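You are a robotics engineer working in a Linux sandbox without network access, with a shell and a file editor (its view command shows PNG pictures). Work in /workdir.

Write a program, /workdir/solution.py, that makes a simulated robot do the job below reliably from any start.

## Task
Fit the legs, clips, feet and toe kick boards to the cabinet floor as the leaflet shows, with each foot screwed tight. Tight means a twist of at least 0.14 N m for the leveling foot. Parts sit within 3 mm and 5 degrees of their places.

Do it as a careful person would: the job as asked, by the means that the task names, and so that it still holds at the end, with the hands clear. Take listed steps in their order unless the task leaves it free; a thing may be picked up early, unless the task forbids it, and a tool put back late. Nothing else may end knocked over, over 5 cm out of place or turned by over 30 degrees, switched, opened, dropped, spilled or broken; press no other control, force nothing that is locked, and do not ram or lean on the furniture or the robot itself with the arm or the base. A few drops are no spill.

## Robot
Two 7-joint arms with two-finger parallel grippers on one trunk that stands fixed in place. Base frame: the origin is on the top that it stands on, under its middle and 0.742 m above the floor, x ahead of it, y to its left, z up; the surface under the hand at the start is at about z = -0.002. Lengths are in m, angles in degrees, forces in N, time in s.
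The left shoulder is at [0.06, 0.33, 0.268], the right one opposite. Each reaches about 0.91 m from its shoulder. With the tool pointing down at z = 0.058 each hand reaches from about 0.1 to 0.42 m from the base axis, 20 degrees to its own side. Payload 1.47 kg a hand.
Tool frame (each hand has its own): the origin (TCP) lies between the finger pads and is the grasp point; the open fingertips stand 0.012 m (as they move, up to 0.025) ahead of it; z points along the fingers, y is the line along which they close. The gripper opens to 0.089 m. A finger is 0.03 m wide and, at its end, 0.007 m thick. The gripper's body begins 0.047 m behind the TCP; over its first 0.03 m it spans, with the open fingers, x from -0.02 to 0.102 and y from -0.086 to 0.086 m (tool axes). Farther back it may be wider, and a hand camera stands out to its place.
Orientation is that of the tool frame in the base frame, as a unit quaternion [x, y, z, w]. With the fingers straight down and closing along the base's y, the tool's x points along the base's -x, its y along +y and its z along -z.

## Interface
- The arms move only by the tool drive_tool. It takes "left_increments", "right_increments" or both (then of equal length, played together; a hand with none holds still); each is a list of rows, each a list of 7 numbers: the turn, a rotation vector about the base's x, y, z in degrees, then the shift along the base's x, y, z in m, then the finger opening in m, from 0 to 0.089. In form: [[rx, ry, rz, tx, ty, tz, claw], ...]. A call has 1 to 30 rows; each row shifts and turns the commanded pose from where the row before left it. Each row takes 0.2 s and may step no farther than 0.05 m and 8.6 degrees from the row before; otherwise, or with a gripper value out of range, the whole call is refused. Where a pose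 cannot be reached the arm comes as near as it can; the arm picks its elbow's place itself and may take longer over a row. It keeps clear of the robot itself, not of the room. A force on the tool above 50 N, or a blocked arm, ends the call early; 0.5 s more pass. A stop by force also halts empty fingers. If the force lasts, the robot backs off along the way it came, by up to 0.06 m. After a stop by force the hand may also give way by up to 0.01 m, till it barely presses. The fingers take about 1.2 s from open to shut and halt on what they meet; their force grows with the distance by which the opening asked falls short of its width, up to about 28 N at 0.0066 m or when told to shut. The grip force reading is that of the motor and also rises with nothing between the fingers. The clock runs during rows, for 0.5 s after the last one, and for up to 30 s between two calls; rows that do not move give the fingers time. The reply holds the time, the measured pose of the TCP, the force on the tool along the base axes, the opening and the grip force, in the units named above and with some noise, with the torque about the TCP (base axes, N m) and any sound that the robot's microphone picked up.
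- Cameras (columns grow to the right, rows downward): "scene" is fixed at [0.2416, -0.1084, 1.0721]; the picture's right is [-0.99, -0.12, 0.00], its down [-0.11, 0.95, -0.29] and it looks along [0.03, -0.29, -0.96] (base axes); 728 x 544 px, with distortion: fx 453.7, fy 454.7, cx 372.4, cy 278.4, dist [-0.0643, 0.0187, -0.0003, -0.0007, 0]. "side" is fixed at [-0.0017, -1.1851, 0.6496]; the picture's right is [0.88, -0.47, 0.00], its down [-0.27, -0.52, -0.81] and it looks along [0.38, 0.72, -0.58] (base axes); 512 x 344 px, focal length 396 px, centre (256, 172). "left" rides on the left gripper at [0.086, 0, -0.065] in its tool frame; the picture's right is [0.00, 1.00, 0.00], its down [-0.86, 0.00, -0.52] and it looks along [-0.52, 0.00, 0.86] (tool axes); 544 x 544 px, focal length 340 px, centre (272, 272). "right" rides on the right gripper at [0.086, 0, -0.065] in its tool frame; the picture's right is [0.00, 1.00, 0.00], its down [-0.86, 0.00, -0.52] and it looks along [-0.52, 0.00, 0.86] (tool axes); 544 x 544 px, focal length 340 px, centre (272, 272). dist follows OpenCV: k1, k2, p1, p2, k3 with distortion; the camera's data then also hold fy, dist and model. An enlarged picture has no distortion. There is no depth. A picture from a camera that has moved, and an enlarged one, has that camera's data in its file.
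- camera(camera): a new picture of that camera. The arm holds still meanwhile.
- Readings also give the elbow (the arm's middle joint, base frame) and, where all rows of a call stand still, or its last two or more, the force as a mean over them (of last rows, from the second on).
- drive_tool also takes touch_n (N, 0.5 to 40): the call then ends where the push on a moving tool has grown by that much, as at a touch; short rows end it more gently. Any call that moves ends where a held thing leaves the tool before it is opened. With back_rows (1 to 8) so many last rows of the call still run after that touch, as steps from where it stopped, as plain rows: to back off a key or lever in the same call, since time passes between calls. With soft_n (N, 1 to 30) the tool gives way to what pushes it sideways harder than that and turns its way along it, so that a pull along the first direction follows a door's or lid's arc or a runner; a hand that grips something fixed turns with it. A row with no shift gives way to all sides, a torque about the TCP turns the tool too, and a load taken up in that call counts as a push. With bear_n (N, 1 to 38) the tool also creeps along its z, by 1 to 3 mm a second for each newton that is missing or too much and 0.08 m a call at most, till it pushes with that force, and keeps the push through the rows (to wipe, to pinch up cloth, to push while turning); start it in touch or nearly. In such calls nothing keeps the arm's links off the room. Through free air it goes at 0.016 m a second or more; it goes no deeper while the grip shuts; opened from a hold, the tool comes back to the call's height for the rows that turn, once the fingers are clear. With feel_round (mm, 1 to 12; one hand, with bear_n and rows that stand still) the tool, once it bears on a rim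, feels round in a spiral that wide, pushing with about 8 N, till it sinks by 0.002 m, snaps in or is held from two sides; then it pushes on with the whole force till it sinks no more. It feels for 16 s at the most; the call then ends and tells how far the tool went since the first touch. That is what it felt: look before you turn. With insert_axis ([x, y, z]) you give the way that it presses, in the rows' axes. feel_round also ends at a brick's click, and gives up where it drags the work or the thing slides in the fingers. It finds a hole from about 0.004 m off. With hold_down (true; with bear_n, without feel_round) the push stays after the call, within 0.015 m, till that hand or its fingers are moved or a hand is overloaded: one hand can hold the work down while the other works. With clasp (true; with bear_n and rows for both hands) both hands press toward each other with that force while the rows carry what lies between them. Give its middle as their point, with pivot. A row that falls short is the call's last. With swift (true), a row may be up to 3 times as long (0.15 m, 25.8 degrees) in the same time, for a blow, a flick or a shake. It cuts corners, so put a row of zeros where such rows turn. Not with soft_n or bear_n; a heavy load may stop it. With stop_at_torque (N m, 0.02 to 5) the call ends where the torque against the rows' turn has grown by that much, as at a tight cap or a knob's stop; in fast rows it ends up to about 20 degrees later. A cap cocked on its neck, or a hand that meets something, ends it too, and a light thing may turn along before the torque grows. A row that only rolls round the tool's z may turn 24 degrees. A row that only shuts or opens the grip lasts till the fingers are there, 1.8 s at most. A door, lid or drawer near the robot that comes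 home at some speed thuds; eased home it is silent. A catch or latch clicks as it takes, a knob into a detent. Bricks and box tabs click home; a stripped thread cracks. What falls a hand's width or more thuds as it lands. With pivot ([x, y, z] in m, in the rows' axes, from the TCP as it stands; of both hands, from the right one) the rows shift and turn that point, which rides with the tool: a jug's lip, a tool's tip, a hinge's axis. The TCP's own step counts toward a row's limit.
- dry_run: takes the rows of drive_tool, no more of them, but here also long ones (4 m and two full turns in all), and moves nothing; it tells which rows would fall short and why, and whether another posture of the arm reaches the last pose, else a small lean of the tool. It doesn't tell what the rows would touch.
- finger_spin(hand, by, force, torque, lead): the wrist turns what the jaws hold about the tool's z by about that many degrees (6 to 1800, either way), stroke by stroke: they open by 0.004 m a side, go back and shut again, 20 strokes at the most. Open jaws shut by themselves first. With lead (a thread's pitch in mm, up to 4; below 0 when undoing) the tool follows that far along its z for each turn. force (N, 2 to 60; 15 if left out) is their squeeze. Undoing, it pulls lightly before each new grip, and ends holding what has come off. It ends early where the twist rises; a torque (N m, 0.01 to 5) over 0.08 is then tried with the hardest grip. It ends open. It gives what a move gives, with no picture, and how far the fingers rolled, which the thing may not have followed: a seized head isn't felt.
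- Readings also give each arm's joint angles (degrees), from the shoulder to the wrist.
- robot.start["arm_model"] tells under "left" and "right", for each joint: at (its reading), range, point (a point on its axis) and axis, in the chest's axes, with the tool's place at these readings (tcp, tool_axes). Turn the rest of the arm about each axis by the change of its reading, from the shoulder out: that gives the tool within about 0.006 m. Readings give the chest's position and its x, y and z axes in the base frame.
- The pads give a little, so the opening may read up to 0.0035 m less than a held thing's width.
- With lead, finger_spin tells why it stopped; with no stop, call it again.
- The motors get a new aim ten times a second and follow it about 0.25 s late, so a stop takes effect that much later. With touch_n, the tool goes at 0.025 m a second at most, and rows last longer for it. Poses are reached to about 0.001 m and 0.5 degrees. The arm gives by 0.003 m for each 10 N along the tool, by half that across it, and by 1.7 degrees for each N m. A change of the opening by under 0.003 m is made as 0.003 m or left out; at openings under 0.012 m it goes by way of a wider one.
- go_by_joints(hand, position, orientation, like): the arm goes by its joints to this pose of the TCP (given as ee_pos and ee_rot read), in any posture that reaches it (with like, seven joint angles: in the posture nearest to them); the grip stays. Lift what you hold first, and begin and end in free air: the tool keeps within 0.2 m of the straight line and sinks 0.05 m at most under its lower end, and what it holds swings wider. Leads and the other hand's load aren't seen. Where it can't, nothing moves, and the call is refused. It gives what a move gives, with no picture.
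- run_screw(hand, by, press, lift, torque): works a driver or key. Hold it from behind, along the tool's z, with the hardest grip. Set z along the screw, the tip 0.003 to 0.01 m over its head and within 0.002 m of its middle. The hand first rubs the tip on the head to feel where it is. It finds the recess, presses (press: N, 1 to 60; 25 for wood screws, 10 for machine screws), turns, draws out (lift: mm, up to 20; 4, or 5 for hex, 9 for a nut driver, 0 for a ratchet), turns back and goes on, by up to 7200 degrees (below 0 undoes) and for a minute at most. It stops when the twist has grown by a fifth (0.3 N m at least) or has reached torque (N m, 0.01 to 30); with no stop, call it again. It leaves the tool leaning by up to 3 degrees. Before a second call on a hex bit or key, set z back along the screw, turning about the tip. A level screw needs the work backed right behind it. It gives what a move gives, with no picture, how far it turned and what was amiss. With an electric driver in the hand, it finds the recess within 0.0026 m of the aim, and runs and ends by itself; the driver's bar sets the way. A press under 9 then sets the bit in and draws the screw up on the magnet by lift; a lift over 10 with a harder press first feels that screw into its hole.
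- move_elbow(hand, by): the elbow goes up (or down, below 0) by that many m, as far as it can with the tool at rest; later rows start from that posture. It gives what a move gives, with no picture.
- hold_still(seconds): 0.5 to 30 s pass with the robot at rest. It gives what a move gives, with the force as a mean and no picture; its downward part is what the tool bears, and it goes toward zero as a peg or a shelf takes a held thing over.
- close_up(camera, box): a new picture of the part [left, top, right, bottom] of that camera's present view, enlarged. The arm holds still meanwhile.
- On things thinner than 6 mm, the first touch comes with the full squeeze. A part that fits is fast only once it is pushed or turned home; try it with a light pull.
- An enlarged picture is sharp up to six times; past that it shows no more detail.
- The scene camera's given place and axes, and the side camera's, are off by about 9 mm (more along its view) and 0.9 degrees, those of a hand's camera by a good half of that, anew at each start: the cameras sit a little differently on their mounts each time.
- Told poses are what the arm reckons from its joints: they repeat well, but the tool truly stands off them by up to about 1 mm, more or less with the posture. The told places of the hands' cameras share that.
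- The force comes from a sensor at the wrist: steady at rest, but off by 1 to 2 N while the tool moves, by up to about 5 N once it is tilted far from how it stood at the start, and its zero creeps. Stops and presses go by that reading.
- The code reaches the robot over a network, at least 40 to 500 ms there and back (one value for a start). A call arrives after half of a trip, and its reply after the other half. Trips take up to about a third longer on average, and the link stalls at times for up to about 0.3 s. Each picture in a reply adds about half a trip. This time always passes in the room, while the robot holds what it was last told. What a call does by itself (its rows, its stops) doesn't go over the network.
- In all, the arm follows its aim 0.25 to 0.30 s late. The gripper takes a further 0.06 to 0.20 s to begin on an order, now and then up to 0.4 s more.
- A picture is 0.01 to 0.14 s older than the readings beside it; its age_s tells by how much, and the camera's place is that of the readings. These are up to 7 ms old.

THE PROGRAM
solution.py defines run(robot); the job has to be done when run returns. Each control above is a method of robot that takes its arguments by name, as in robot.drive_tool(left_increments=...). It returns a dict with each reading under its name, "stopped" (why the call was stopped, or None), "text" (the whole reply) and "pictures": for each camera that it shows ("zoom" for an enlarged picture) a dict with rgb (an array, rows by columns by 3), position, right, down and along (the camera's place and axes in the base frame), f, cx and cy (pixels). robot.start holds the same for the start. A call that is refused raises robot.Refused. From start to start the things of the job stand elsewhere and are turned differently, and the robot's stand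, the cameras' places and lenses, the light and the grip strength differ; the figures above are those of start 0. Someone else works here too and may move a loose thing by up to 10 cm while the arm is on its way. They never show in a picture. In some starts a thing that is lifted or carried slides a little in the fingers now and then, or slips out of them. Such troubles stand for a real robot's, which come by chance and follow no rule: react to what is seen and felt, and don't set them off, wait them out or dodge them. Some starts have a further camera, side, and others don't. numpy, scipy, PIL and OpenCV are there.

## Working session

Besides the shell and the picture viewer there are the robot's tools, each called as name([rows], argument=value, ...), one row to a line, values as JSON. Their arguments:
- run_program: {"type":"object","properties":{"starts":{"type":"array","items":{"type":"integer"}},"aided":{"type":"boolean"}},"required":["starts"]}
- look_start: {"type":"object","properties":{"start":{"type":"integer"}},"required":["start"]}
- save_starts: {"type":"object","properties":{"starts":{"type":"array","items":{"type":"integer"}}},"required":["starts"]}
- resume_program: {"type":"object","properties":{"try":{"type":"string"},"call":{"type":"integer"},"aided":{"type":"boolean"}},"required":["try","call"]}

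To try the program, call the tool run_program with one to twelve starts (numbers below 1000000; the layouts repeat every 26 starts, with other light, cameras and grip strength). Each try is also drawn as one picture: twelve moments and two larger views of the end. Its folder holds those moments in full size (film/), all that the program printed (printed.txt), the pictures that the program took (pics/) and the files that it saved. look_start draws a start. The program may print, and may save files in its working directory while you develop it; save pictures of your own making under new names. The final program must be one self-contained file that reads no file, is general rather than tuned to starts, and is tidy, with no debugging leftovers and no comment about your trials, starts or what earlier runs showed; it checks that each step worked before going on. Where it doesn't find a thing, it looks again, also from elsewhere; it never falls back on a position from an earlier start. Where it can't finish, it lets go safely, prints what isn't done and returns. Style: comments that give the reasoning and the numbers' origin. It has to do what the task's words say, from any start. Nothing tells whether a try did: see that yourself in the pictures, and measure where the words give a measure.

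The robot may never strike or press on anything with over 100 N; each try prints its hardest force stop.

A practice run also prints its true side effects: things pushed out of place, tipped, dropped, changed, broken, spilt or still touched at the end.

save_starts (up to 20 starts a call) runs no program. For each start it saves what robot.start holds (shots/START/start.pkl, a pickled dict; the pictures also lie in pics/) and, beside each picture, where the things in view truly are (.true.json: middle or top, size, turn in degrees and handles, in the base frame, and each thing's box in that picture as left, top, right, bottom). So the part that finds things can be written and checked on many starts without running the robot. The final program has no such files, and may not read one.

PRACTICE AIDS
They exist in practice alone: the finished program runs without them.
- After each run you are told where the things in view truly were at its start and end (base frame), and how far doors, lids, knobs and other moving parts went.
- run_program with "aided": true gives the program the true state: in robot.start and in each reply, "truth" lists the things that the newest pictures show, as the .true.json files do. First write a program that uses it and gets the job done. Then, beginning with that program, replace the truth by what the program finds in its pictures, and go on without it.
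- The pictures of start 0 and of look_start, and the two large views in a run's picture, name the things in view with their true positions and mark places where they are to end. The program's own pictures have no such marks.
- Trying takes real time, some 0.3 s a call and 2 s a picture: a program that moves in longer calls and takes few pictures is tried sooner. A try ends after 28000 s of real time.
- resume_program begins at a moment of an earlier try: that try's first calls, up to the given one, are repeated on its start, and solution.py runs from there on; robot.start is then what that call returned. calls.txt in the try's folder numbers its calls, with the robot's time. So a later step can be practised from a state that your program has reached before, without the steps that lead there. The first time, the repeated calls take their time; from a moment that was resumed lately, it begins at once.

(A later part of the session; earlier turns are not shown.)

```bash
cd /workdir && cat src/45_scene.py src/60_looking.py
```

```text
# ---------------------------------------------------------------- what is where

# What stands on the table at the robot's own place, sized from pictures: the camera pole with
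# its foot and bracket, and each arm's flange and cable plug.
FIXTURES = [cylinder(104, -20, 48, -5), box(185, 56, -20, 104, -30),
            cylinder(46, 0, 1000).at(shift(-8, 0, 100) @ turn('y', -11.7))]
FIXTURES += [block for y in (-330, 330)
             for block in (cylinder(128, -20, 25, 60, y), box(70, 70, -20, 110, -5, y))]

IN_REACH = (-160, -1200), (560, 1200)  # As far as the arms get with the tool down.
SPREAD = 640  # The work mat reaches this far to either side of the cabinet floor.
CONVINCING = 0.3  # Real things match by 0.4 to 0.8, chance likenesses by less than this.
ON_TABLE = 1, 1, 0, 0, 0, 1  # In which of the six ways a thing on the table can be off.


class Scene:
    """The things on the table, as last seen."""

    def __init__(self):
        self.things = []
        self.table = 0.0
        self.floor = self.mat = None
        self.hints = {}  # For each kind, where the last search saw something faintly like it.
        self.unseen = [box(600, 2400, 0, 275, 740)]  # Room for leaflets, till they are found.

    def all(self, kind):
        return [thing for thing in self.things if thing.kind is kind]

    def loose(self, kind):
        return [thing for thing in self.all(kind) if thing.seat is None]

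    def free_seats(self, kind):
        return [seat for seat in SEATS[kind]
                if not any(thing.seat is seat for thing in self.things)]

    def blocks(self, *without):
        return FIXTURES + self.unseen + [block for thing in self.things if thing not in without
                                         for block in thing.blocks()]

    def obstacles(self, *without):
        return self.blocks(*without) + [box(3000, 3000, -99, self.table - 1)]

    def skyline(self, *without, top=np.inf):
        """What long moves avoid: also the height of a board all over, since things get moved."""
        return self.blocks(*without) + [box(3000, 3000, -99, min(self.table + 100, top))]

    def gap(self, thing, pose):
        """How far a thing at this pose would be from all others."""
        skin = apply(pose, thing.kind.skin)
        return clearance(skin[None], np.zeros(len(skin)), self.blocks(thing))[0]

    @contextlib.contextmanager
    def supposing(self, things):
        """Lets these stand for all the things there are, to think ahead."""
        real, self.things = self.things, things
        yield
        self.things = real

    def area(self):
        """Two corners of the part of the table that goes with the cabinet floor."""
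        return np.clip(square(self.floor.middle(), SPREAD), *IN_REACH)

    def height(self, thing):
        """How far a part that is set in stands above its seat."""
        return thing.pose[2, 3] - self.floor.pose[2, 3] - thing.seat[2, 3]

    def upon_table(self, kind, pose):
        """A fit may sink a thing into the table by a mm or two, where no finger could follow."""
        return shift(z=max(self.table - apply(pose, kind.skin)[:, 2].min(), 0)) @ pose

    def on_work(self, thing):
        """Whether some of a thing lies over the cabinet floor."""
        skin = apply(inv(self.floor.pose) @ thing.pose, thing.kind.skin)
        return (np.abs(skin[:, :2]) < FLOOR.blocks[0].half[:2]).all(1).any()

    def forget(self, thing):
        """Drops a thing, and with a fitted one those that were on top of it."""
        self.things = [other for other in self.things if other is not thing and (
            thing.seat is None or other.seat is None or other.seat[2, 3] < thing.seat[2, 3]
            or not np.allclose(other.seat[:2, 3], thing.seat[:2, 3]))]

    def move(self, thing, pose):
        for fitted in self.things if thing is self.floor else ():
            if fitted.seat is not None:
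                fitted.pose = pose @ inv(thing.pose) @ fitted.pose
        thing.pose = pose

    def tell_way_round(self, thing, views):
        """Flips the pose of a leg or board, if the views have shown it that way round by more than
        a hint. Old evidence is capped, so that one plain view from close by outweighs it."""
        def evidence(pose):
            weigh = hole_evidence if thing.kind is LEG else trim_evidence
            return weigh(pose, views, self.blocks(thing))

        if thing.kind.flips:
            other = max((thing.pose @ flip for flip in thing.kind.flips), key=evidence)
            thing.sure = min(thing.sure, 2) + evidence(thing.pose) - evidence(other)
            if thing.sure < -0.3:
                thing.pose, thing.sure, thing.seat, thing.home = other, -thing.sure, None, False

    def confirm(self, thing, views):
        """Whether the views show a thing about where it was; if so, its pose is updated."""
        kind, blocks = thing.kind, self.blocks(thing)
        if thing.seat is None:
            score, pose = settle(kind, thing.pose, views, blocks)
        else:
            score, pose = settle_over(kind, self.floor.pose, thing.seat, views, blocks)
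        if score > CONVINCING:
            self.move(thing, self.upon_table(kind, pose))
            self.tell_way_round(thing, views)
            thing.home = thing.home and self.height(thing) < 4.5  # Heights are seen to 2 mm.
        # Fitted parts hide and shade each other, and one that was felt home needs less proof.
        return score > CONVINCING / (1 + thing.home)

    def sightings(self, thing, views):
        """How many of the views are near enough to a thing, and would show most of its top."""
        tops = thing.kind.tops(thing.kind.colour, thing.pose, thing.pose[:3, 3] + ABOVE)
        return sum(view.sees(tops, self.blocks(thing)).mean() > 0.6
                   for view in views if apart(view.pose(), thing.pose) < 600)

    def refresh(self, views, area):
        """Drops what the views ought to show and don't, and searches for all that is missing."""
        floor = self.floor
        if not self.confirm(floor, views) and self.sightings(floor, views) > 1:
            near = square(floor.middle(), 150)
            for pose in next(guesses(FLOOR, views, [], self.table, near, FLOOR.rests))[:1]:
                score, pose = settle(FLOOR, pose, views, FIXTURES)
                if score > CONVINCING:
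                    self.move(floor, pose @ turn('z', 180 * (pose[:, 0] @ floor.pose[:, 0] < 0)))
        for thing in list(self.things):
            # A fitted clip is mostly hidden, but it can go nowhere without its leg.
            stays = thing.kind in (FLOOR, LEAFLET) or (thing.kind is CLIP and thing.home)
            if not stays and self.sightings(thing, views) > 1 and not self.confirm(thing, views):
                self.forget(thing)
        for kind in SEATS:
            for seat in self.free_seats(kind):
                thing = Thing(kind, floor.pose @ seat)
                thing.seat = seat
                if self.lacks(kind) and self.confirm(thing, views):
                    self.things.append(thing)
        for kind in BOARD, STAND, HOLDER, LEG, CLIP, FOOT:
            self.search(kind, views, area, fallen=kind in SEATS)

    def lacks(self, kind):
        return kind.count - len(self.all(kind))

    def taken(self, kind, pose):
        """Whether a known thing is already where this one would be."""
        tops = kind.tops(kind.colour, pose, pose[:3, 3] + ABOVE)
        alike = [block for thing in self.all(kind) for block in thing.blocks()]
        return (np.mean(clearance(tops[:, None], np.zeros(1), self.blocks()) < 2) > 0.3
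                or np.mean(clearance(apply(pose, kind.skin)[:, None], np.zeros(1), alike) < 1) > 0.05)

    def lying(self, kind, views, area):
        """The likeliest poses, each after its match, for a thing that lies on the table."""
        blocks = self.blocks()
        for poses in guesses(kind, views, self.things, self.table, area, kind.rests):
            poses = [pose for pose in poses if not self.taken(kind, pose)][:15]
            poses[1:] = sorted(poses[1:], key=lambda pose: -match(kind, pose, views, blocks, True))
            for pose in poses[:self.lacks(kind) + 2]:
                best = settle(kind, pose, views, blocks)
                for twin in kind.twins if best[0] > CONVINCING / 2 else ():
                    if apply(best[1] @ twin, kind.skin)[:, 2].min() > self.table - 5:
                        best = max(best, settle(kind, best[1] @ twin, views, blocks), key=first)
                yield best

    def leaning(self, kind, views, area):
        """The same for a part that leans on something or lies on top of it: on stand, cabinet
        floor or holder (17 to 26 mm high), or on a socket."""
        rests = [shift(z=level) @ rest for level in (0, 21, 39) for rest in kind.leanings]
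        blocks = self.blocks()
        poses = [pose for each in guesses(kind, views, self.things, self.table, area, rests)
                 for pose in each[:3] if not self.taken(kind, pose)]
        poses.sort(key=lambda pose: -match(kind, pose, views, blocks, rough=True))
        return [lean(kind, pose, views, blocks) for pose in poses[:8]]

    def search(self, kind, views, area, fallen=False, least=CONVINCING):
        """Adds the things of a kind that the views show and that aren't known yet."""
        lacking = None
        while self.lacks(kind) not in (0, lacking):  # Clear finds may crowd out faint ones.
            lacking, found = self.lacks(kind), list(self.lying(kind, views, area))
            found += self.leaning(kind, views, area) if fallen else []
            self.hints[kind] = []
            for score, pose in sorted(found, key=first, reverse=True):
                if score < CONVINCING / 2 or not self.lacks(kind) or self.taken(kind, pose):
                    continue
                thing = Thing(kind, self.upon_table(kind, pose))
                if score > least:
                    self.things.append(thing)
                    self.tell_way_round(thing, views)
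                elif all(norm(hint - thing.middle()) > 150 for hint in self.hints[kind]):
                    self.hints[kind].append(thing.middle())


def hole_evidence(pose, views, blocks):
    """How much the views speak for a hole in a leg's upper end (above 0), or against it."""
    grid = np.mgrid[-4:5:4, -11:12:2, 85:86].reshape(3, -1).T
    evidence = 0
    for view in views:
        sight = apply(inv(pose), view.pose()[:3, 3])[0] - [0, 0, 85]
        pixels = 16 * view.f * sight[2] / (sight @ sight)  # The narrow way across the 16 mm hole.
        # Three lines across the end face, square to the line of sight.
        points = apply(pose @ turn('z', 90 * (abs(sight[1]) > abs(sight[0]))), grid)
        if pixels > 4 and view.sees(points, blocks).all():
            tone = view.brightness(points.reshape(3, -1, 3)).mean(0)
            tone -= np.linspace(tone[:2].mean(), tone[-2:].mean(), len(tone))
            # The log brightness wavers by about 0.04 across a plain end, and by 0.3 across a hole.
            evidence += min(10 * np.ptp(tone) - 1.4, 1) * min(pixels / 8, 4)
    return evidence


def trim_evidence(pose, views, blocks):
    """The same for a board's gold stripe and steel brackets being where this pose has them."""
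    evidence = 0
    for view in views:
        signs = list(view.marks(BOARD, 'gold', pose, blocks))
        for point in BOARD.tops('steel', pose, view.pose()[:3, 3]):
            points = point + np.outer((0, -11, 11), pose[:3, 0])
            if view.sees(points, blocks).all():
                # A lit board can be as bright as shaded steel, so the steel is held against what
                # lies beside it: its log brightness is 0.4 to 1.2 higher.
                steel, *beside = view.brightness(points[None])[0]
                signs.append(np.clip(2 * (steel - max(beside)), 0, 1))
        # Places without the trim give signs of about 0.1, those with it 0.7 and more.
        evidence += np.sum(np.subtract(signs, 0.3)) * min(200 / apart(view.pose(), pose), 1)
    return evidence


def settle(kind, pose, views, blocks):
    """From a rough pose on the table to the best one near it; returns its match first."""
    reaches = kind.grain * np.array([2, 1.5, 1, 0.5, 0.3])
    pose = fit(kind, pose, views, blocks, 3 * np.array(ON_TABLE) + 0.003, reaches)
    score = match(kind, pose, views, blocks)
    if kind in SEATS and score > CONVINCING / 2 and len(views) > 2:
        return max((score, pose), lean(kind, pose, views, blocks), key=first)
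    return score, pose


def lean(kind, pose, views, blocks):
    """The same for a part that may lean on something. With three more ways to fit it always
    matches a bit better, so its match is marked down."""
    pose = fit(kind, pose, views, blocks, [6] * 6, kind.grain * np.array([2, 2, 1.5, 1, 0.5, 0.3]))
    return match(kind, pose, views, blocks) / 1.15, pose


def settle_over(kind, floor, seat, views, blocks):
    """The same for a part in its seat, or anywhere on the straight way into it. A leg has play in
    its socket, so it may lean by a few degrees with all that it bears."""
    start = max((floor @ seat @ shift(z=height) for height in range(0, ENTRY[kind], 4)),
                key=lambda pose: match(kind, pose, views, blocks, rough=True))
    pose = fit(kind, start, views, blocks, (0.3, 0.3, 1, 0.003, 0.003, 1), (5, 3, 2, 1, 1))
    if match(kind, pose, views, blocks) < CONVINCING and len(views) > 2:
        pose = fit(kind, start, views, blocks, (0.1, 0.1, 1, 1, 1, 1), (8, 5, 3, 2, 1, 1),
                   floor @ shift(*seat[:2, 3], 21))
        pose = pose if pose[2, 2] > np.cos(np.radians(5)) else start
    return match(kind, pose, views, blocks), pose


def square(point, half):
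    return point[:2] - half, point[:2] + half
# ---------------------------------------------------------------- looking

# Places for the hand cameras (x, y, z) with the tool's yaw and lean. Between them they show all
# that the arms can reach from at least three sides, also behind boards and beside the arms' feet.
STATIONS = {
    'right': [(110, -660, 430, -90, 20), (330, -770, 450, -130, 20), (320, -610, 420, 170, 20),
              (540, -640, 520, -100, 20), (520, -380, 520, -20, 20), (320, -460, 420, 0, 15),
              (320, -290, 420, 70, 20), (320, -120, 420, 150, 20), (170, -90, 430, 90, 15)],
    'left': [(300, 450, 450, 20, 20), (500, 270, 520, 90, 20), (330, 200, 420, 0, 15),
             (170, 90, 430, -90, 15), (320, 40, 420, -170, 20), (480, -40, 520, -90, 20),
             (290, -200, 430, -10, 20)]}
# Further ones for work that lies far out to a side, given for the left.
OUTPOSTS = [(330, 900, 430, 30, 20), (190, 1030, 420, 90, 15), (60, 900, 420, 160, 20)]


class Watcher:
    """Keeps the scene up to date. Only the hand cameras are used: they show finer detail than the
    fixed ones, and their errors can be measured by turning them."""

    def __init__(self, scene, mover):
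        self.mover, self.scene = mover, scene
        self.cameras = {arm: Camera(mover.robot.start['pictures'][arm.name], arm.tool)
                        for arm in mover.arms}

    def picture(self, arm):
        picture = self.mover.call('camera', camera=arm.name)['pictures'][arm.name]
        return View(picture, self.cameras[arm],
                    np.vstack([each.balls() for each in self.mover.arms]))

    def visit(self, arm, tools):
        """The views with the tool at those of these poses that it can get to."""
        views = []
        for tool in tools:
            found = self.mover.reach(arm, [tool], arm.load(), self.scene.skyline(arm.held))
            if found:
                with contextlib.suppress(Refusal):
                    self.mover.travel(arm, found[0][0])
                    views.append(self.picture(arm))
        return views

    def call_at(self, arm, stations):
        back = shift(*-self.cameras[arm].mount[:3, 3])
        return self.visit(arm, [shift(x, y, z) @ down(yaw, lean) @ back
                                for x, y, z, yaw, lean in stations])

    def sweep(self):
        """Views of the table in front of the robot."""
        return [view for arm in self.mover.arms[::-1]
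                for view in self.call_at(arm, STATIONS[arm.name])]

    def outskirts(self):
        """Views of the work mat's end, if it lies beyond what a sweep shows well."""
        y = self.scene.floor.pose[1, 3]
        arm = self.mover.arms[int(y > 0)]
        return self.call_at(arm, [np.multiply(outpost, [1, arm.side, 1, arm.side, 1])
                                  for outpost in OUTPOSTS if outpost[1] < abs(y) + SPREAD - 100])

    def map_mat(self, views):
        """Points on the table, each with how far the work mat reaches all round it. What shows in
        another colour, and isn't a part, may be tape or someone else's."""
        (_, right), (far, left) = self.scene.area()
        grid = np.dstack(np.mgrid[40:far:10, right:left:10, 0:1]) + [0, 0, self.scene.table]
        points = grid.reshape(-1, 3)
        parts = [block for kind in SEATS for part in self.scene.all(kind) for block in part.blocks()]
        mat = bare(points, views) | (clearance(points[:, None], np.zeros(1), parts) < 20)
        depth = distance_transform_edt(np.pad(mat.reshape(grid.shape[:2]), 1), 10)[1:-1, 1:-1]
        return np.c_[points, depth.ravel()]

    def gaps_in_row(self, views):
        """Leaflets are propped up in a row behind the work, from the table's right end on. Wherever
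        in that row neither a leaflet nor the bare mat was seen, there may be one more."""
        row = sorted(leaflet.pose[1::-1, 3].tolist() for leaflet in self.scene.all(LEAFLET))
        right = self.scene.mat[self.scene.mat[:, 3] > 10, 1].min()
        for y in np.arange(right + 120, IN_REACH[1][1], 60):
            x = np.interp(y, *np.transpose(row)) if row else IN_REACH[1][0]
            strip = np.linspace((x - 80, y, 0), (x + 80, y, 0), 9)
            if all(abs(y - at) > 250 for at, _ in row) and bare(strip, views).mean() < 0.3:
                yield box(240, 90, 0, 275, x, y)

    def facing(self, arm, point, distance, yaw, lean):
        """The tool's pose that brings a point above the picture's middle, clear of the fingers."""
        ahead = apply(self.cameras[arm].mount, distance * np.array([0, -0.25, 1]))[0]
        return shift(*point) @ down(yaw, lean) @ shift(*-ahead)

    def around(self, arm, point, distance, count):
        """Views of a point from up to `count` sides that differ as much as they can."""
        options = []
        for lean, yaw in itertools.product((0, -20), range(0, 360, 30)):
            tool = self.facing(arm, point, distance, yaw, lean)
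            found = self.mover.reach(arm, [tool], arm.load(), self.scene.skyline(arm.held))
            if found and found[1] > TRAVEL_ROOM / 2:
                options.append((found[0][0, 6], tool))
        chosen = options[:1]
        while len(chosen) < min(count, len(options)):
            chosen.append(max(options, key=lambda option: min(
                norm(step_to(option[1], tool)[3:]) for _, tool in chosen)))
        chosen.sort(key=first, reverse=bool(arm.joints[6] > 0))
        return self.visit(arm, [tool for _, tool in chosen])

    def look_round(self, point):
        """Brings the scene up to date near a point. Returns the views."""
        views = []
        for arm in sorted(self.mover.arms, key=lambda arm: norm(arm.tool[:3, 3] - point)):
            if len(views) < 3:
                views += self.around(arm, point, 400, 4)
        if views:
            self.scene.refresh(views, square(point, 260))
        return views

    def follow_hints(self):
        """Has a closer look at what may be a missing part."""
        for kind, hints in list(self.scene.hints.items()):
            for hint in hints[:2]:
                if kind in SEATS and self.scene.lacks(kind):
                    self.look_round(hint)

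    def look_again(self, point):
        """Looks round a point and then, if a part is still missing, at the whole table."""
        views = self.look_round(point)
        if any(map(self.scene.lacks, SEATS)):
            self.scene.refresh(views + self.outskirts() + self.sweep(), self.scene.area())
            self.follow_hints()
        for leg in self.scene.loose(LEG):
            # The hole of a leg that has fallen shows only from beyond its end.
            yaw = np.degrees(np.arctan2(leg.pose[1, 2], leg.pose[0, 2]))
            for side, arm in itertools.product((0, 180, 40, 140, 220, 320), self.mover.arms):
                if leg.sure < 1 and leg.pose[2, 2] < 0.9:
                    tool = self.facing(arm, leg.middle(), 280, yaw + side, -22)
                    self.scene.tell_way_round(leg, self.visit(arm, [tool]))

    def feel_table(self):
        """The table's height, from a touch on a bare place of the 18 mm cabinet floor."""
        places = (0, 0), (0, 80), (0, -80), (100, 0), (-100, 0)
        for place, arm, yaw in itertools.product(places, self.mover.arms, range(0, 360, 30)):
            tool = self.scene.floor.pose @ shift(*place, 18 + fingertip(0)) @ down(yaw)
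            found = self.mover.reach(arm, [shift(z=140) @ tool, shift(z=18) @ tool], hand_balls(0),
                                     self.scene.obstacles())
            if found and found[1] > TRAVEL_ROOM / 2:
                self.mover.travel(arm, found[0][0])
                arm.opening = 0
                self.mover.drive(arm, shift(z=18) @ tool, pace=15)
                if not self.mover.rise(arm, -36, pace=2, touch_n=3):
                    raise Setback('the cabinet floor was not felt where it was seen')
                height = arm.tool[2, 3] - fingertip(0) - 18
                self.mover.rise(arm, 140)
                self.mover.fingers(arm, WIDEST)
                return height
        raise Setback('the cabinet floor is out of reach')

    def calibrate(self, views):
        """Fits the cabinet floor and both cameras' errors at once: no other errors make one pose
        agree with views from all sides."""
        floor = self.scene.floor
        floor.pose = fit(FLOOR, floor.pose, views, FIXTURES, (20, 20, 0.003, 0.003, 0.003, 5),
                         (16, 12, 8, 5, 3, 2, 1, 1), cameras=list(self.cameras.values()))
        self.scene.table = floor.pose[2, 3]

    def survey(self):
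        """Finds the cabinet floor, the cameras' errors, the table's height and all the things."""
        scene = self.scene
        views = self.sweep()
        rough = next(guesses(FLOOR, views, [], scene.table, IN_REACH, FLOOR.rests))
        if not rough:
            raise Setback('the cabinet floor is not to be seen')
        scene.floor = Thing(FLOOR, rough[0])
        scene.things = [scene.floor]
        self.calibrate(views)
        views += self.outskirts()
        for arm in self.mover.arms[::-1]:
            views += self.around(arm, scene.floor.middle(), 290, 4)
        # A camera that sits higher on the hand looks just like a lower table; a touch tells which.
        scene.floor.pose[2, 3] = self.feel_table()
        self.calibrate(views)
        if match(FLOOR, scene.floor.pose, views, FIXTURES) < CONVINCING:
            raise Setback('the views of the cabinet floor do not agree')
        for view in views:
            view.mark_robot()
        scene.unseen = []
        # Print is full of edges, so chance likenesses of a leaflet match by up to 0.4.
        scene.search(LEAFLET, views, ((400, -1100), (800, 900)), least=0.4)
        for kind in BOARD, STAND, HOLDER, LEG, CLIP, FOOT:
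            scene.search(kind, views, scene.area())
        scene.mat = self.map_mat(views)
        scene.unseen = list(self.gaps_in_row(views))
        self.follow_hints()
```

```bash
cd /workdir && cat src/80_fitting.py src/90_job.py
```

```text
# ---------------------------------------------------------------- handling and fitting

GIVE = 0.45  # The arm and the pads yield by this many mm for each newton along the tool.
# How far past the mouth a light push has to bring a part; one that sits on the rim stays at 0.
CAUGHT = {LEG: 4.0, CLIP: 1.8, FOOT: 2.5, BOARD: 1.8}
THREAD, PITCH = 12.0, 3.0  # A foot goes down its thread by this much in all, and in one turn.
TIGHT = 0.22  # N m: half as much again as the task asks, and less than turns the whole work.


class Fitter:
    """Takes parts, sets them down and fits them."""

    def __init__(self, scene, mover, watcher, planner):
        self.scene, self.mover, self.watcher, self.planner = scene, mover, watcher, planner

    def come_above(self, arm, thing, pose, grip):
        approach = self.planner.approach(arm, thing, pose, grip)
        if not approach:
            raise Setback(f'the hand has no room at the {thing.kind.name}')
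        self.mover.travel(arm, approach.high)
        return approach

    def lower(self, arm, *tools):
        """Moves through air that ought to be free, slowly enough to stop at a touch."""
        if self.mover.drive(arm, *tools, pace=5, touch_n=5):
            raise Setback('the hand met something on its way down')
        if apart(arm.tool, tools[-1]) > 3.5:
            raise Setback('the arm fell short of its aim')

    def close_on(self, arm, thing, grip):
        self.mover.fingers(arm, 0)
        if not -4.5 < arm.width - grip.width < grip.excess:  # The pads give by up to 3.5 mm.
            raise Setback(f'the fingers shut to {arm.width:.0f} mm on a {thing.kind.name}')

    def check_place(self, thing, views):
        """Updates a thing's pose. One that was missed before, and then found in place by a look
        from all round, just shows badly from here."""
        planned = thing.pose
        seen = (self.scene.confirm(thing, views) and  # It may have been moved between the views.
                match(thing.kind, thing.pose, views[-1:], self.scene.blocks(thing)) > CONVINCING / 3)
        hidden = thing.kind is not FLOOR and not self.scene.sightings(thing, views)
        step = step_to(planned, thing.pose)
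        if not (seen or hidden or thing.missed) or norm(step[:3]) > 8 or norm(step[3:]) > 30:
            thing.missed = not seen
            raise Setback(f'a {thing.kind.name} is not where it was')

    def take_hold(self, arm, thing, grip):
        """Looks at a thing from high above and from close by, and grips it where it is now."""
        thing.tries.append((arm, id(grip)))
        if abs(arm.opening - grip.opening()) > 3:
            self.mover.fingers(arm, grip.opening())
        approach = self.come_above(arm, thing, thing.pose, grip)
        spin = inv(thing.pose) @ approach.pose
        views = []
        for close in False, True:
            views.append(self.watcher.picture(arm))
            if thing.seat is not None:
                self.check_place(self.scene.floor, views)
            self.check_place(thing, views)
            tool = grip.on(thing.pose @ spin)
            tips = apply(tool, hand_balls(arm.opening)[:, :3])[:, 2].min()
            top = apply(thing.pose, thing.kind.skin)[:, 2].max()
            self.lower(arm, grip.on(thing.pose @ spin, top - tips + 14), *[tool] * close)
        self.close_on(arm, thing, grip)
        arm.grip = grip
        return approach._replace(pose=thing.pose @ spin)

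    def pick(self, arm, thing, grip):
        approach = self.take_hold(arm, thing, grip)
        arm.held, thing.missed = thing, False
        self.mover.rise(arm, approach.rise, pace=18)

    def let_go(self, arm):
        """Takes the load off the arm, so that it doesn't spring forward, and opens the fingers."""
        if arm.force[2] > 4:
            self.mover.rise(arm, GIVE * (arm.force[2] - 2), pace=4)
        arm.held = None
        self.mover.fingers(arm, min(arm.width + GAPE, WIDEST))

    def check_hold(self, arm, view):
        """Measures how the held thing lies between the pads; returns how far it has slid."""
        kind, before = arm.held.kind, arm.held.pose
        pads = arm.tool @ shift(z=fingertip(arm.width) - 10)

        def slid(pose):
            return norm(apply(pose, kind.skin) - apply(before, kind.skin), axis=1).max()

        def shown(pose, doubt=0.02):  # It is known to be there, even if the hand hides much of it.
            return edge_match(kind, pose, [view], (), doubt=doubt)

        def luck(pose):  # By chance alone a fit gains some 4% for each mm that it moves, up to 40%.
            return min(1.05 + 0.04 * slid(pose), 1.45)

        kept = fit(kind, before, [view], (), (0.2, 0.2, 0.05, 0.01, 0.01, 0.01), (2, 1, 1), pads)
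        options = [fit(kind, shift(z=-sunk) @ pads @ turn('y', swung) @ inv(pads) @ before, [view],
                       (), (3, 0.3, 3, 0.01, 5, 0.01), (8, 6, 4, 2, 1, 1), pads)
                   for sunk in (0, 12, 24, 36) for swung in both(0, 15, 30)]
        best = max(options, key=lambda pose: shown(pose, doubt=10) / luck(pose))
        pose = best if shown(best) / luck(best) > shown(kept) else kept
        if shown(pose) < CONVINCING:
            raise Setback(f'it is not clear how the {kind.name} lies in the fingers')
        arm.held.pose, arm.grip = pose, arm.grip._replace(tool=inv(pose) @ arm.tool)
        return slid(pose)

    def carry_above(self, arm, pose):
        """Brings the held thing high over a pose. Returns the approach and the view from there."""
        for _ in range(3):
            approach = self.come_above(arm, arm.held, pose, arm.grip)
            view = self.watcher.picture(arm)
            if self.check_hold(arm, view) < 4:
                return approach, view
        raise Setback(f'a {arm.held.kind.name} keeps sliding in the fingers')

    def set_down(self, arm, goal):
        """Lowers the held thing onto the table, till it is felt to bear."""
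        thing = arm.held
        approach = self.come_above(arm, thing, HOVER @ goal, arm.grip)
        tool = arm.grip.on(approach.pose)
        if not self.mover.drive(arm, tool, pace=5, touch_n=4):
            self.mover.drive(arm, shift(z=-15) @ inv(HOVER) @ tool, pace=1.5, touch_n=2.5)
        thing.pose = inv(HOVER) @ approach.pose
        self.let_go(arm)
        self.mover.drive(arm, arm.grip.on(approach.pose, approach.rise))

    def aim(self, arm, seat):
        """Brings the held part close over a seat. Returns the approach and the part's pose there.
        Part and cabinet floor are measured in one picture, so the errors of camera and arm cancel."""
        floor = self.scene.floor
        approach, view = self.carry_above(arm, self.planner.over(seat))
        spun = seat @ inv(self.planner.over(seat)) @ approach.pose
        self.check_place(floor, [view])
        self.lower(arm, floor.pose @ spun @ shift(z=ENTRY[arm.held.kind] + 28) @ arm.grip.tool)
        view = self.watcher.picture(arm)
        if self.check_hold(arm, view) > 8:
            raise Setback(f'a {arm.held.kind.name} slid in the fingers')
        self.check_place(floor, [view])
        return approach, floor.pose @ spun

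    def catches(self, arm, mouth, **feeling):
        """Whether a light push brings the held part past the mouth of its place."""
        rim = mouth @ arm.grip.tool
        if feeling:
            self.mover.drive(arm, arm.tool, bear_n=12, insert_axis=[0, 0, -1], **feeling)
        else:
            self.mover.drive(arm, shift(z=-12) @ rim, pace=1, touch_n=8)
        return rim[2, 3] - arm.tool[2, 3] > CAUGHT[arm.held.kind]

    def hook_on(self, arm, mouth):
        """A clip has no chamfer and only 0.6 mm of play a side, less than the arm can aim. So it is
        tilted, and its low corner is hooked over the leg's; the leg is loose and leans along.
        Returns whether that worked with any corner."""
        def tool(corner, out, up, tilt=8):
            return (mouth @ turn('z', corner) @ shift(out, 0, up) @ turn('y', tilt)
                    @ turn('z', -corner) @ arm.grip.tool)

        rooms = sorted((self.mover.room_to(arm, tool(corner, 3.5, 12)), corner)
                       for corner in (45, 135, 225, 315))
        for corner in [corner for room, corner in rooms[::-1] if room >= min(rooms[-1][0], 0)]:
            self.lower(arm, tool(corner, 3.5, 9))
            if not self.mover.drive(arm, tool(corner, 3.5, -6), pace=1, touch_n=2):
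                raise Setback('no leg was felt under a clip')
            # So tilted, it touches with its middle 0.4 mm and its corner 3.5 mm below the top.
            mouth = shift(z=arm.tool[2, 3] - tool(corner, 3.5, -0.4)[2, 3]) @ mouth
            self.mover.drive(arm, tool(corner, 3.5, 0.8), tool(corner, -2.5, 0.8),
                             tool(corner, -2.5, -1.8, tilt=0), pace=1.5, swing=2)
            if self.catches(arm, mouth):
                return True
            # A clip that has begun to bite would take the leg along; the tilt levers it off.
            self.mover.drive(arm, tool(corner, 0, 3), tool(corner, 0, 10), pace=1.5, swing=2)
        return False

    def set_in(self, arm, place):
        """Starts the held part into its place, and feels that it has caught."""
        kind = arm.held.kind
        mouth = place @ shift(z=ENTRY[kind])
        if kind is CLIP:
            caught = self.hook_on(arm, mouth)
        else:
            # A board's lower edge passes the eyes with 2 mm to spare, so it comes from outside.
            way = [shift(0, -4, 26), shift(0, -4, 8)] * (kind is BOARD) + [shift(z=5)]
            self.lower(arm, *[mouth @ step @ arm.grip.tool for step in way])
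            caught = self.catches(arm, mouth) or self.catches(arm, mouth, feel_round=4)
        if not caught:
            raise Setback(f'a {kind.name} did not go in')

    def push_home(self, arm, thing, place):
        """Pushes a gripped part down till it stops. The motors' lag adds up to 20 N to the first
        push and 7 N to the slower second one, so both stay under the robot's stop at 50 N."""
        for force, pace in (26, 3), (40, 1):
            seated = place @ arm.grip.tool
            self.mover.drive(arm, shift(z=-3 - GIVE * force) @ seated, pace=pace,
                             touch_n=float(np.clip(force - arm.force[2], 1, 40)))
            thing.home = arm.tool[2, 3] - seated[2, 3] < 2.5
            if thing.home:
                break

    def screw_home(self, arm, foot):
        """Turns a gripped foot down its thread, stroke by stroke, and tightens it."""
        mover, gripped, zero = self.mover, arm.tool, arm.torque[2]
        stroke = self.planner.stroke(arm, foot, arm.joints)
        if stroke < 20:
            raise Setback('the hand has no room to turn a foot')

        def rolled():
            return (heading(gripped) - heading(arm.tool) + 5) % 360 - 5

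        height, turned = min(self.scene.height(foot), THREAD), 0
        # A quick stroke would overrun the seat and swing the whole work round, so the last 2 mm
        # are turned slowly. Running free, the thread takes 0.04 N m.
        quick = (height - 2) / PITCH * 360
        for _ in range(int((quick + 900) / stroke) + 3):
            fast = np.clip(quick - turned, 0, stroke)
            seated = (mover.roll(arm, -fast, swing=20, bear_n=3, stop_at_torque=0.1)
                      or mover.roll(arm, fast - stroke, swing=4, bear_n=6, stop_at_torque=0.08))
            # From there the twist grows by 0.01 N m a degree. It reads true only at rest.
            for _ in np.arange(rolled(), min(rolled() + 24, stroke + 3), 1.5) if seated else ():
                mover.roll(arm, -1.5, swing=0.75, bear_n=8)
                foot.home = arm.torque[2] - zero > TIGHT
                if foot.home:
                    return
            turned += rolled()
            self.let_go(arm)
            mover.roll(arm, rolled(), swing=23)
            mover.drive(arm, shift(z=-min(turned / 360 * PITCH, height)) @ gripped)
            self.close_on(arm, foot, arm.grip)
        raise Setback('a foot turns without getting tight')

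    def leave(self, arm, thing, approach):
        """Lets go of a part in its seat, and sees from above that it stays there."""
        self.let_go(arm)
        self.mover.rise(arm, arm.frames(approach.high)[0, 6, 2, 3] - arm.tool[2, 3])
        views = [self.watcher.picture(arm)]
        self.check_place(self.scene.floor, views)
        if not self.scene.confirm(thing, views):
            raise Setback(f'a {thing.kind.name} is not seen in its place')

    def fit_part(self, plan):
        """Takes a part to its seat. A foot is left standing on its thread, to be gripped afresh."""
        thing, arm = plan.thing, plan.arm
        self.pick(arm, thing, plan.grip)
        approach, place = self.aim(arm, plan.goal)
        self.set_in(arm, place)
        thing.seat, thing.pose, thing.tries, arm.held = plan.goal, place, [], None
        if thing.kind is not FOOT:
            self.push_home(arm, thing, place)
        self.leave(arm, thing, approach)

    def finish(self, plan):
        """Grips a part that is started into its seat, and brings it home."""
        thing, arm = plan.thing, plan.arm
        approach = self.take_hold(arm, thing, plan.grip)
        if thing.kind is FOOT:
            self.screw_home(arm, thing)
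        else:
            self.push_home(arm, thing, shift(z=-self.scene.height(thing)) @ approach.pose)
        self.leave(arm, thing, approach)

    def put_down(self, arm, goal):
        self.carry_above(arm, HOVER @ goal)
        self.set_down(arm, goal)

    def move_aside(self, plan):
        self.pick(plan.arm, plan.thing, plan.grip)
        self.put_down(plan.arm, plan.goal)

    def hand_over(self, plan):
        """Lifts a fallen board, passes it to the other hand and stands it on the mat."""
        thing, giver, mover = plan.thing, plan.arm, self.mover
        taker, (grip, giving, taking) = mover.other(giver), plan.goal
        mover.fingers(taker, WIDEST / 2)
        self.pick(giver, thing, plan.grip)
        mover.travel(giver, giving[-1])
        mover.travel(taker, taking[0])
        self.check_hold(giver, self.watcher.picture(giver))
        self.lower(taker, thing.pose @ grip.tool @ shift(z=-50), thing.pose @ grip.tool)
        self.close_on(taker, thing, grip)
        self.let_go(giver)
        taker.held, taker.grip = thing, grip
        mover.drive(giver, giver.tool @ BACK_OFF, pace=12)
        self.put_down(taker, self.planner.resting_place(taker))

    def slide(self, plan):
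        """Slides a thing along the table, gripped or else under the shut fingertips."""
        thing, arm, mover = plan.thing, plan.arm, self.mover
        slide = plan.goal @ inv(thing.pose)
        approach = self.take_hold(arm, thing, plan.grip)
        gripped = arm.tool
        if plan.grip.width:
            mover.drive(arm, slide @ gripped, pace=4, touch_n=15)  # The floor slides at about 4 N.
            self.let_go(arm)
        else:
            mover.rise(arm, -14, pace=1, touch_n=2)
            mover.drive(arm, slide @ arm.tool, pace=4, bear_n=5)
        self.scene.move(thing, shift(*step_to(gripped, arm.tool)[:2]) @ thing.pose)
        mover.rise(arm, approach.rise)
# ---------------------------------------------------------------- the job

PATIENCE = 7  # After so many setbacks with no further part fitted, the job is given up.


class Job:
    """The order of the work, and what to do when a step goes wrong."""

    def __init__(self, robot):
        self.scene = Scene()
        self.mover = Mover(robot, self.scene)
        self.watcher = Watcher(self.scene, self.mover)
        self.planner = Planner(self.scene, self.mover)
        self.fitter = Fitter(self.scene, self.mover, self.watcher, self.planner)
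        self.surveyed = self.made_room = False

    def advance(self, kind):
        """Does the next step for one kind of part; False if none is left."""
        scene, planner, fitter = self.scene, self.planner, self.fitter
        started = [thing for thing in scene.all(kind)
                   if thing.seat is not None and not thing.home and len(thing.tries) < 3]
        if not started and not scene.free_seats(kind):
            return False
        loose = [thing for thing in scene.loose(kind) if len(thing.tries) < 2 * PATIENCE]
        ways = ((planner.direct, fitter.fit_part), (planner.handing_over, fitter.hand_over),
                (planner.detour, fitter.move_aside), (planner.towing, fitter.slide),
                (planner.clearing, fitter.move_aside))
        # A part that has fallen onto the work comes first, as it may be in the others' way.
        for things, make_plan, carry_out in ((started, planner.regrip, fitter.finish),
                                             *[(filter(scene.on_work, loose), *way) for way in ways],
                                             *[(loose, *way) for way in ways]):
            for plan in filter(None, map(make_plan, things)):
                carry_out(plan)
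                return True
        for thing in scene.loose(kind):  # They may not lie as thought, so they are sought afresh.
            scene.forget(thing)
        raise Setback(f'no {kind.name} can be found and reached')

    def work(self):
        if not self.surveyed:
            self.watcher.survey()
            self.surveyed = True
        plan = None if self.made_room else self.planner.roomier_floor()
        if plan:
            self.fitter.slide(plan)
        self.made_room = True
        small = [thing for kind in (LEG, CLIP, FOOT) for thing in self.scene.loose(kind)]
        for plan in filter(None, map(self.planner.detour, filter(self.planner.hemmed_in, small))):
            self.fitter.move_aside(plan)
        while any(map(self.advance, SEATS)):
            pass
        self.watcher.look_again(self.scene.floor.middle())
        if any(map(self.advance, SEATS)):
            raise Setback('the last look showed that more was to be done')

    def free_hands(self):
        """Opens each hand or sets down what it carries, and lifts it clear of the work."""
        for arm in self.mover.arms:
            if not arm.held and not arm.opening:
                self.fitter.let_go(arm)
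        for arm in self.mover.arms:
            self.mover.lift_clear(arm)
            if arm.held:
                self.fitter.set_down(arm, self.planner.resting_place(arm))

    def missing(self):
        return {kind.name: kind.count - sum(thing.home for thing in self.scene.all(kind))
                for kind in SEATS}

    def persevere(self):
        """Works, and after each setback looks again where it came, till nothing more helps."""
        trouble, setbacks = None, []
        while len(setbacks) < 5 * PATIENCE and setbacks.count(self.missing()) < PATIENCE:
            try:
                self.free_hands()
                if self.surveyed:
                    self.watcher.look_again(trouble)
                self.work()
                return
            except Setback as setback:
                print(f'Setback: {setback}.')
                trouble = np.r_[self.mover.busy.tool[:2, 3], self.scene.table]
                setbacks.append(self.missing())

    def retire(self):
        """Leaves both hands empty and clear of the work, as far as each step allows."""
        with contextlib.suppress(Setback):
            self.free_hands()
        for arm in self.mover.arms:
            with contextlib.suppress(Setback):
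                if arm.held:  # No way to a free place: it is lowered onto whatever is below.
                    self.mover.rise(arm, self.scene.table - arm.tool[2, 3], pace=3, touch_n=4)
                    self.fitter.let_go(arm)
                    self.mover.lift_clear(arm)
                self.mover.park(arm)


def run(robot):
    job = Job(robot)
    job.persevere()
    job.retire()
    undone = [f'{name} ({count} of them)' for name, count in job.missing().items() if count]
    print(f'Not fitted: {", ".join(undone)}.' if undone else 'All parts are fitted.')
```

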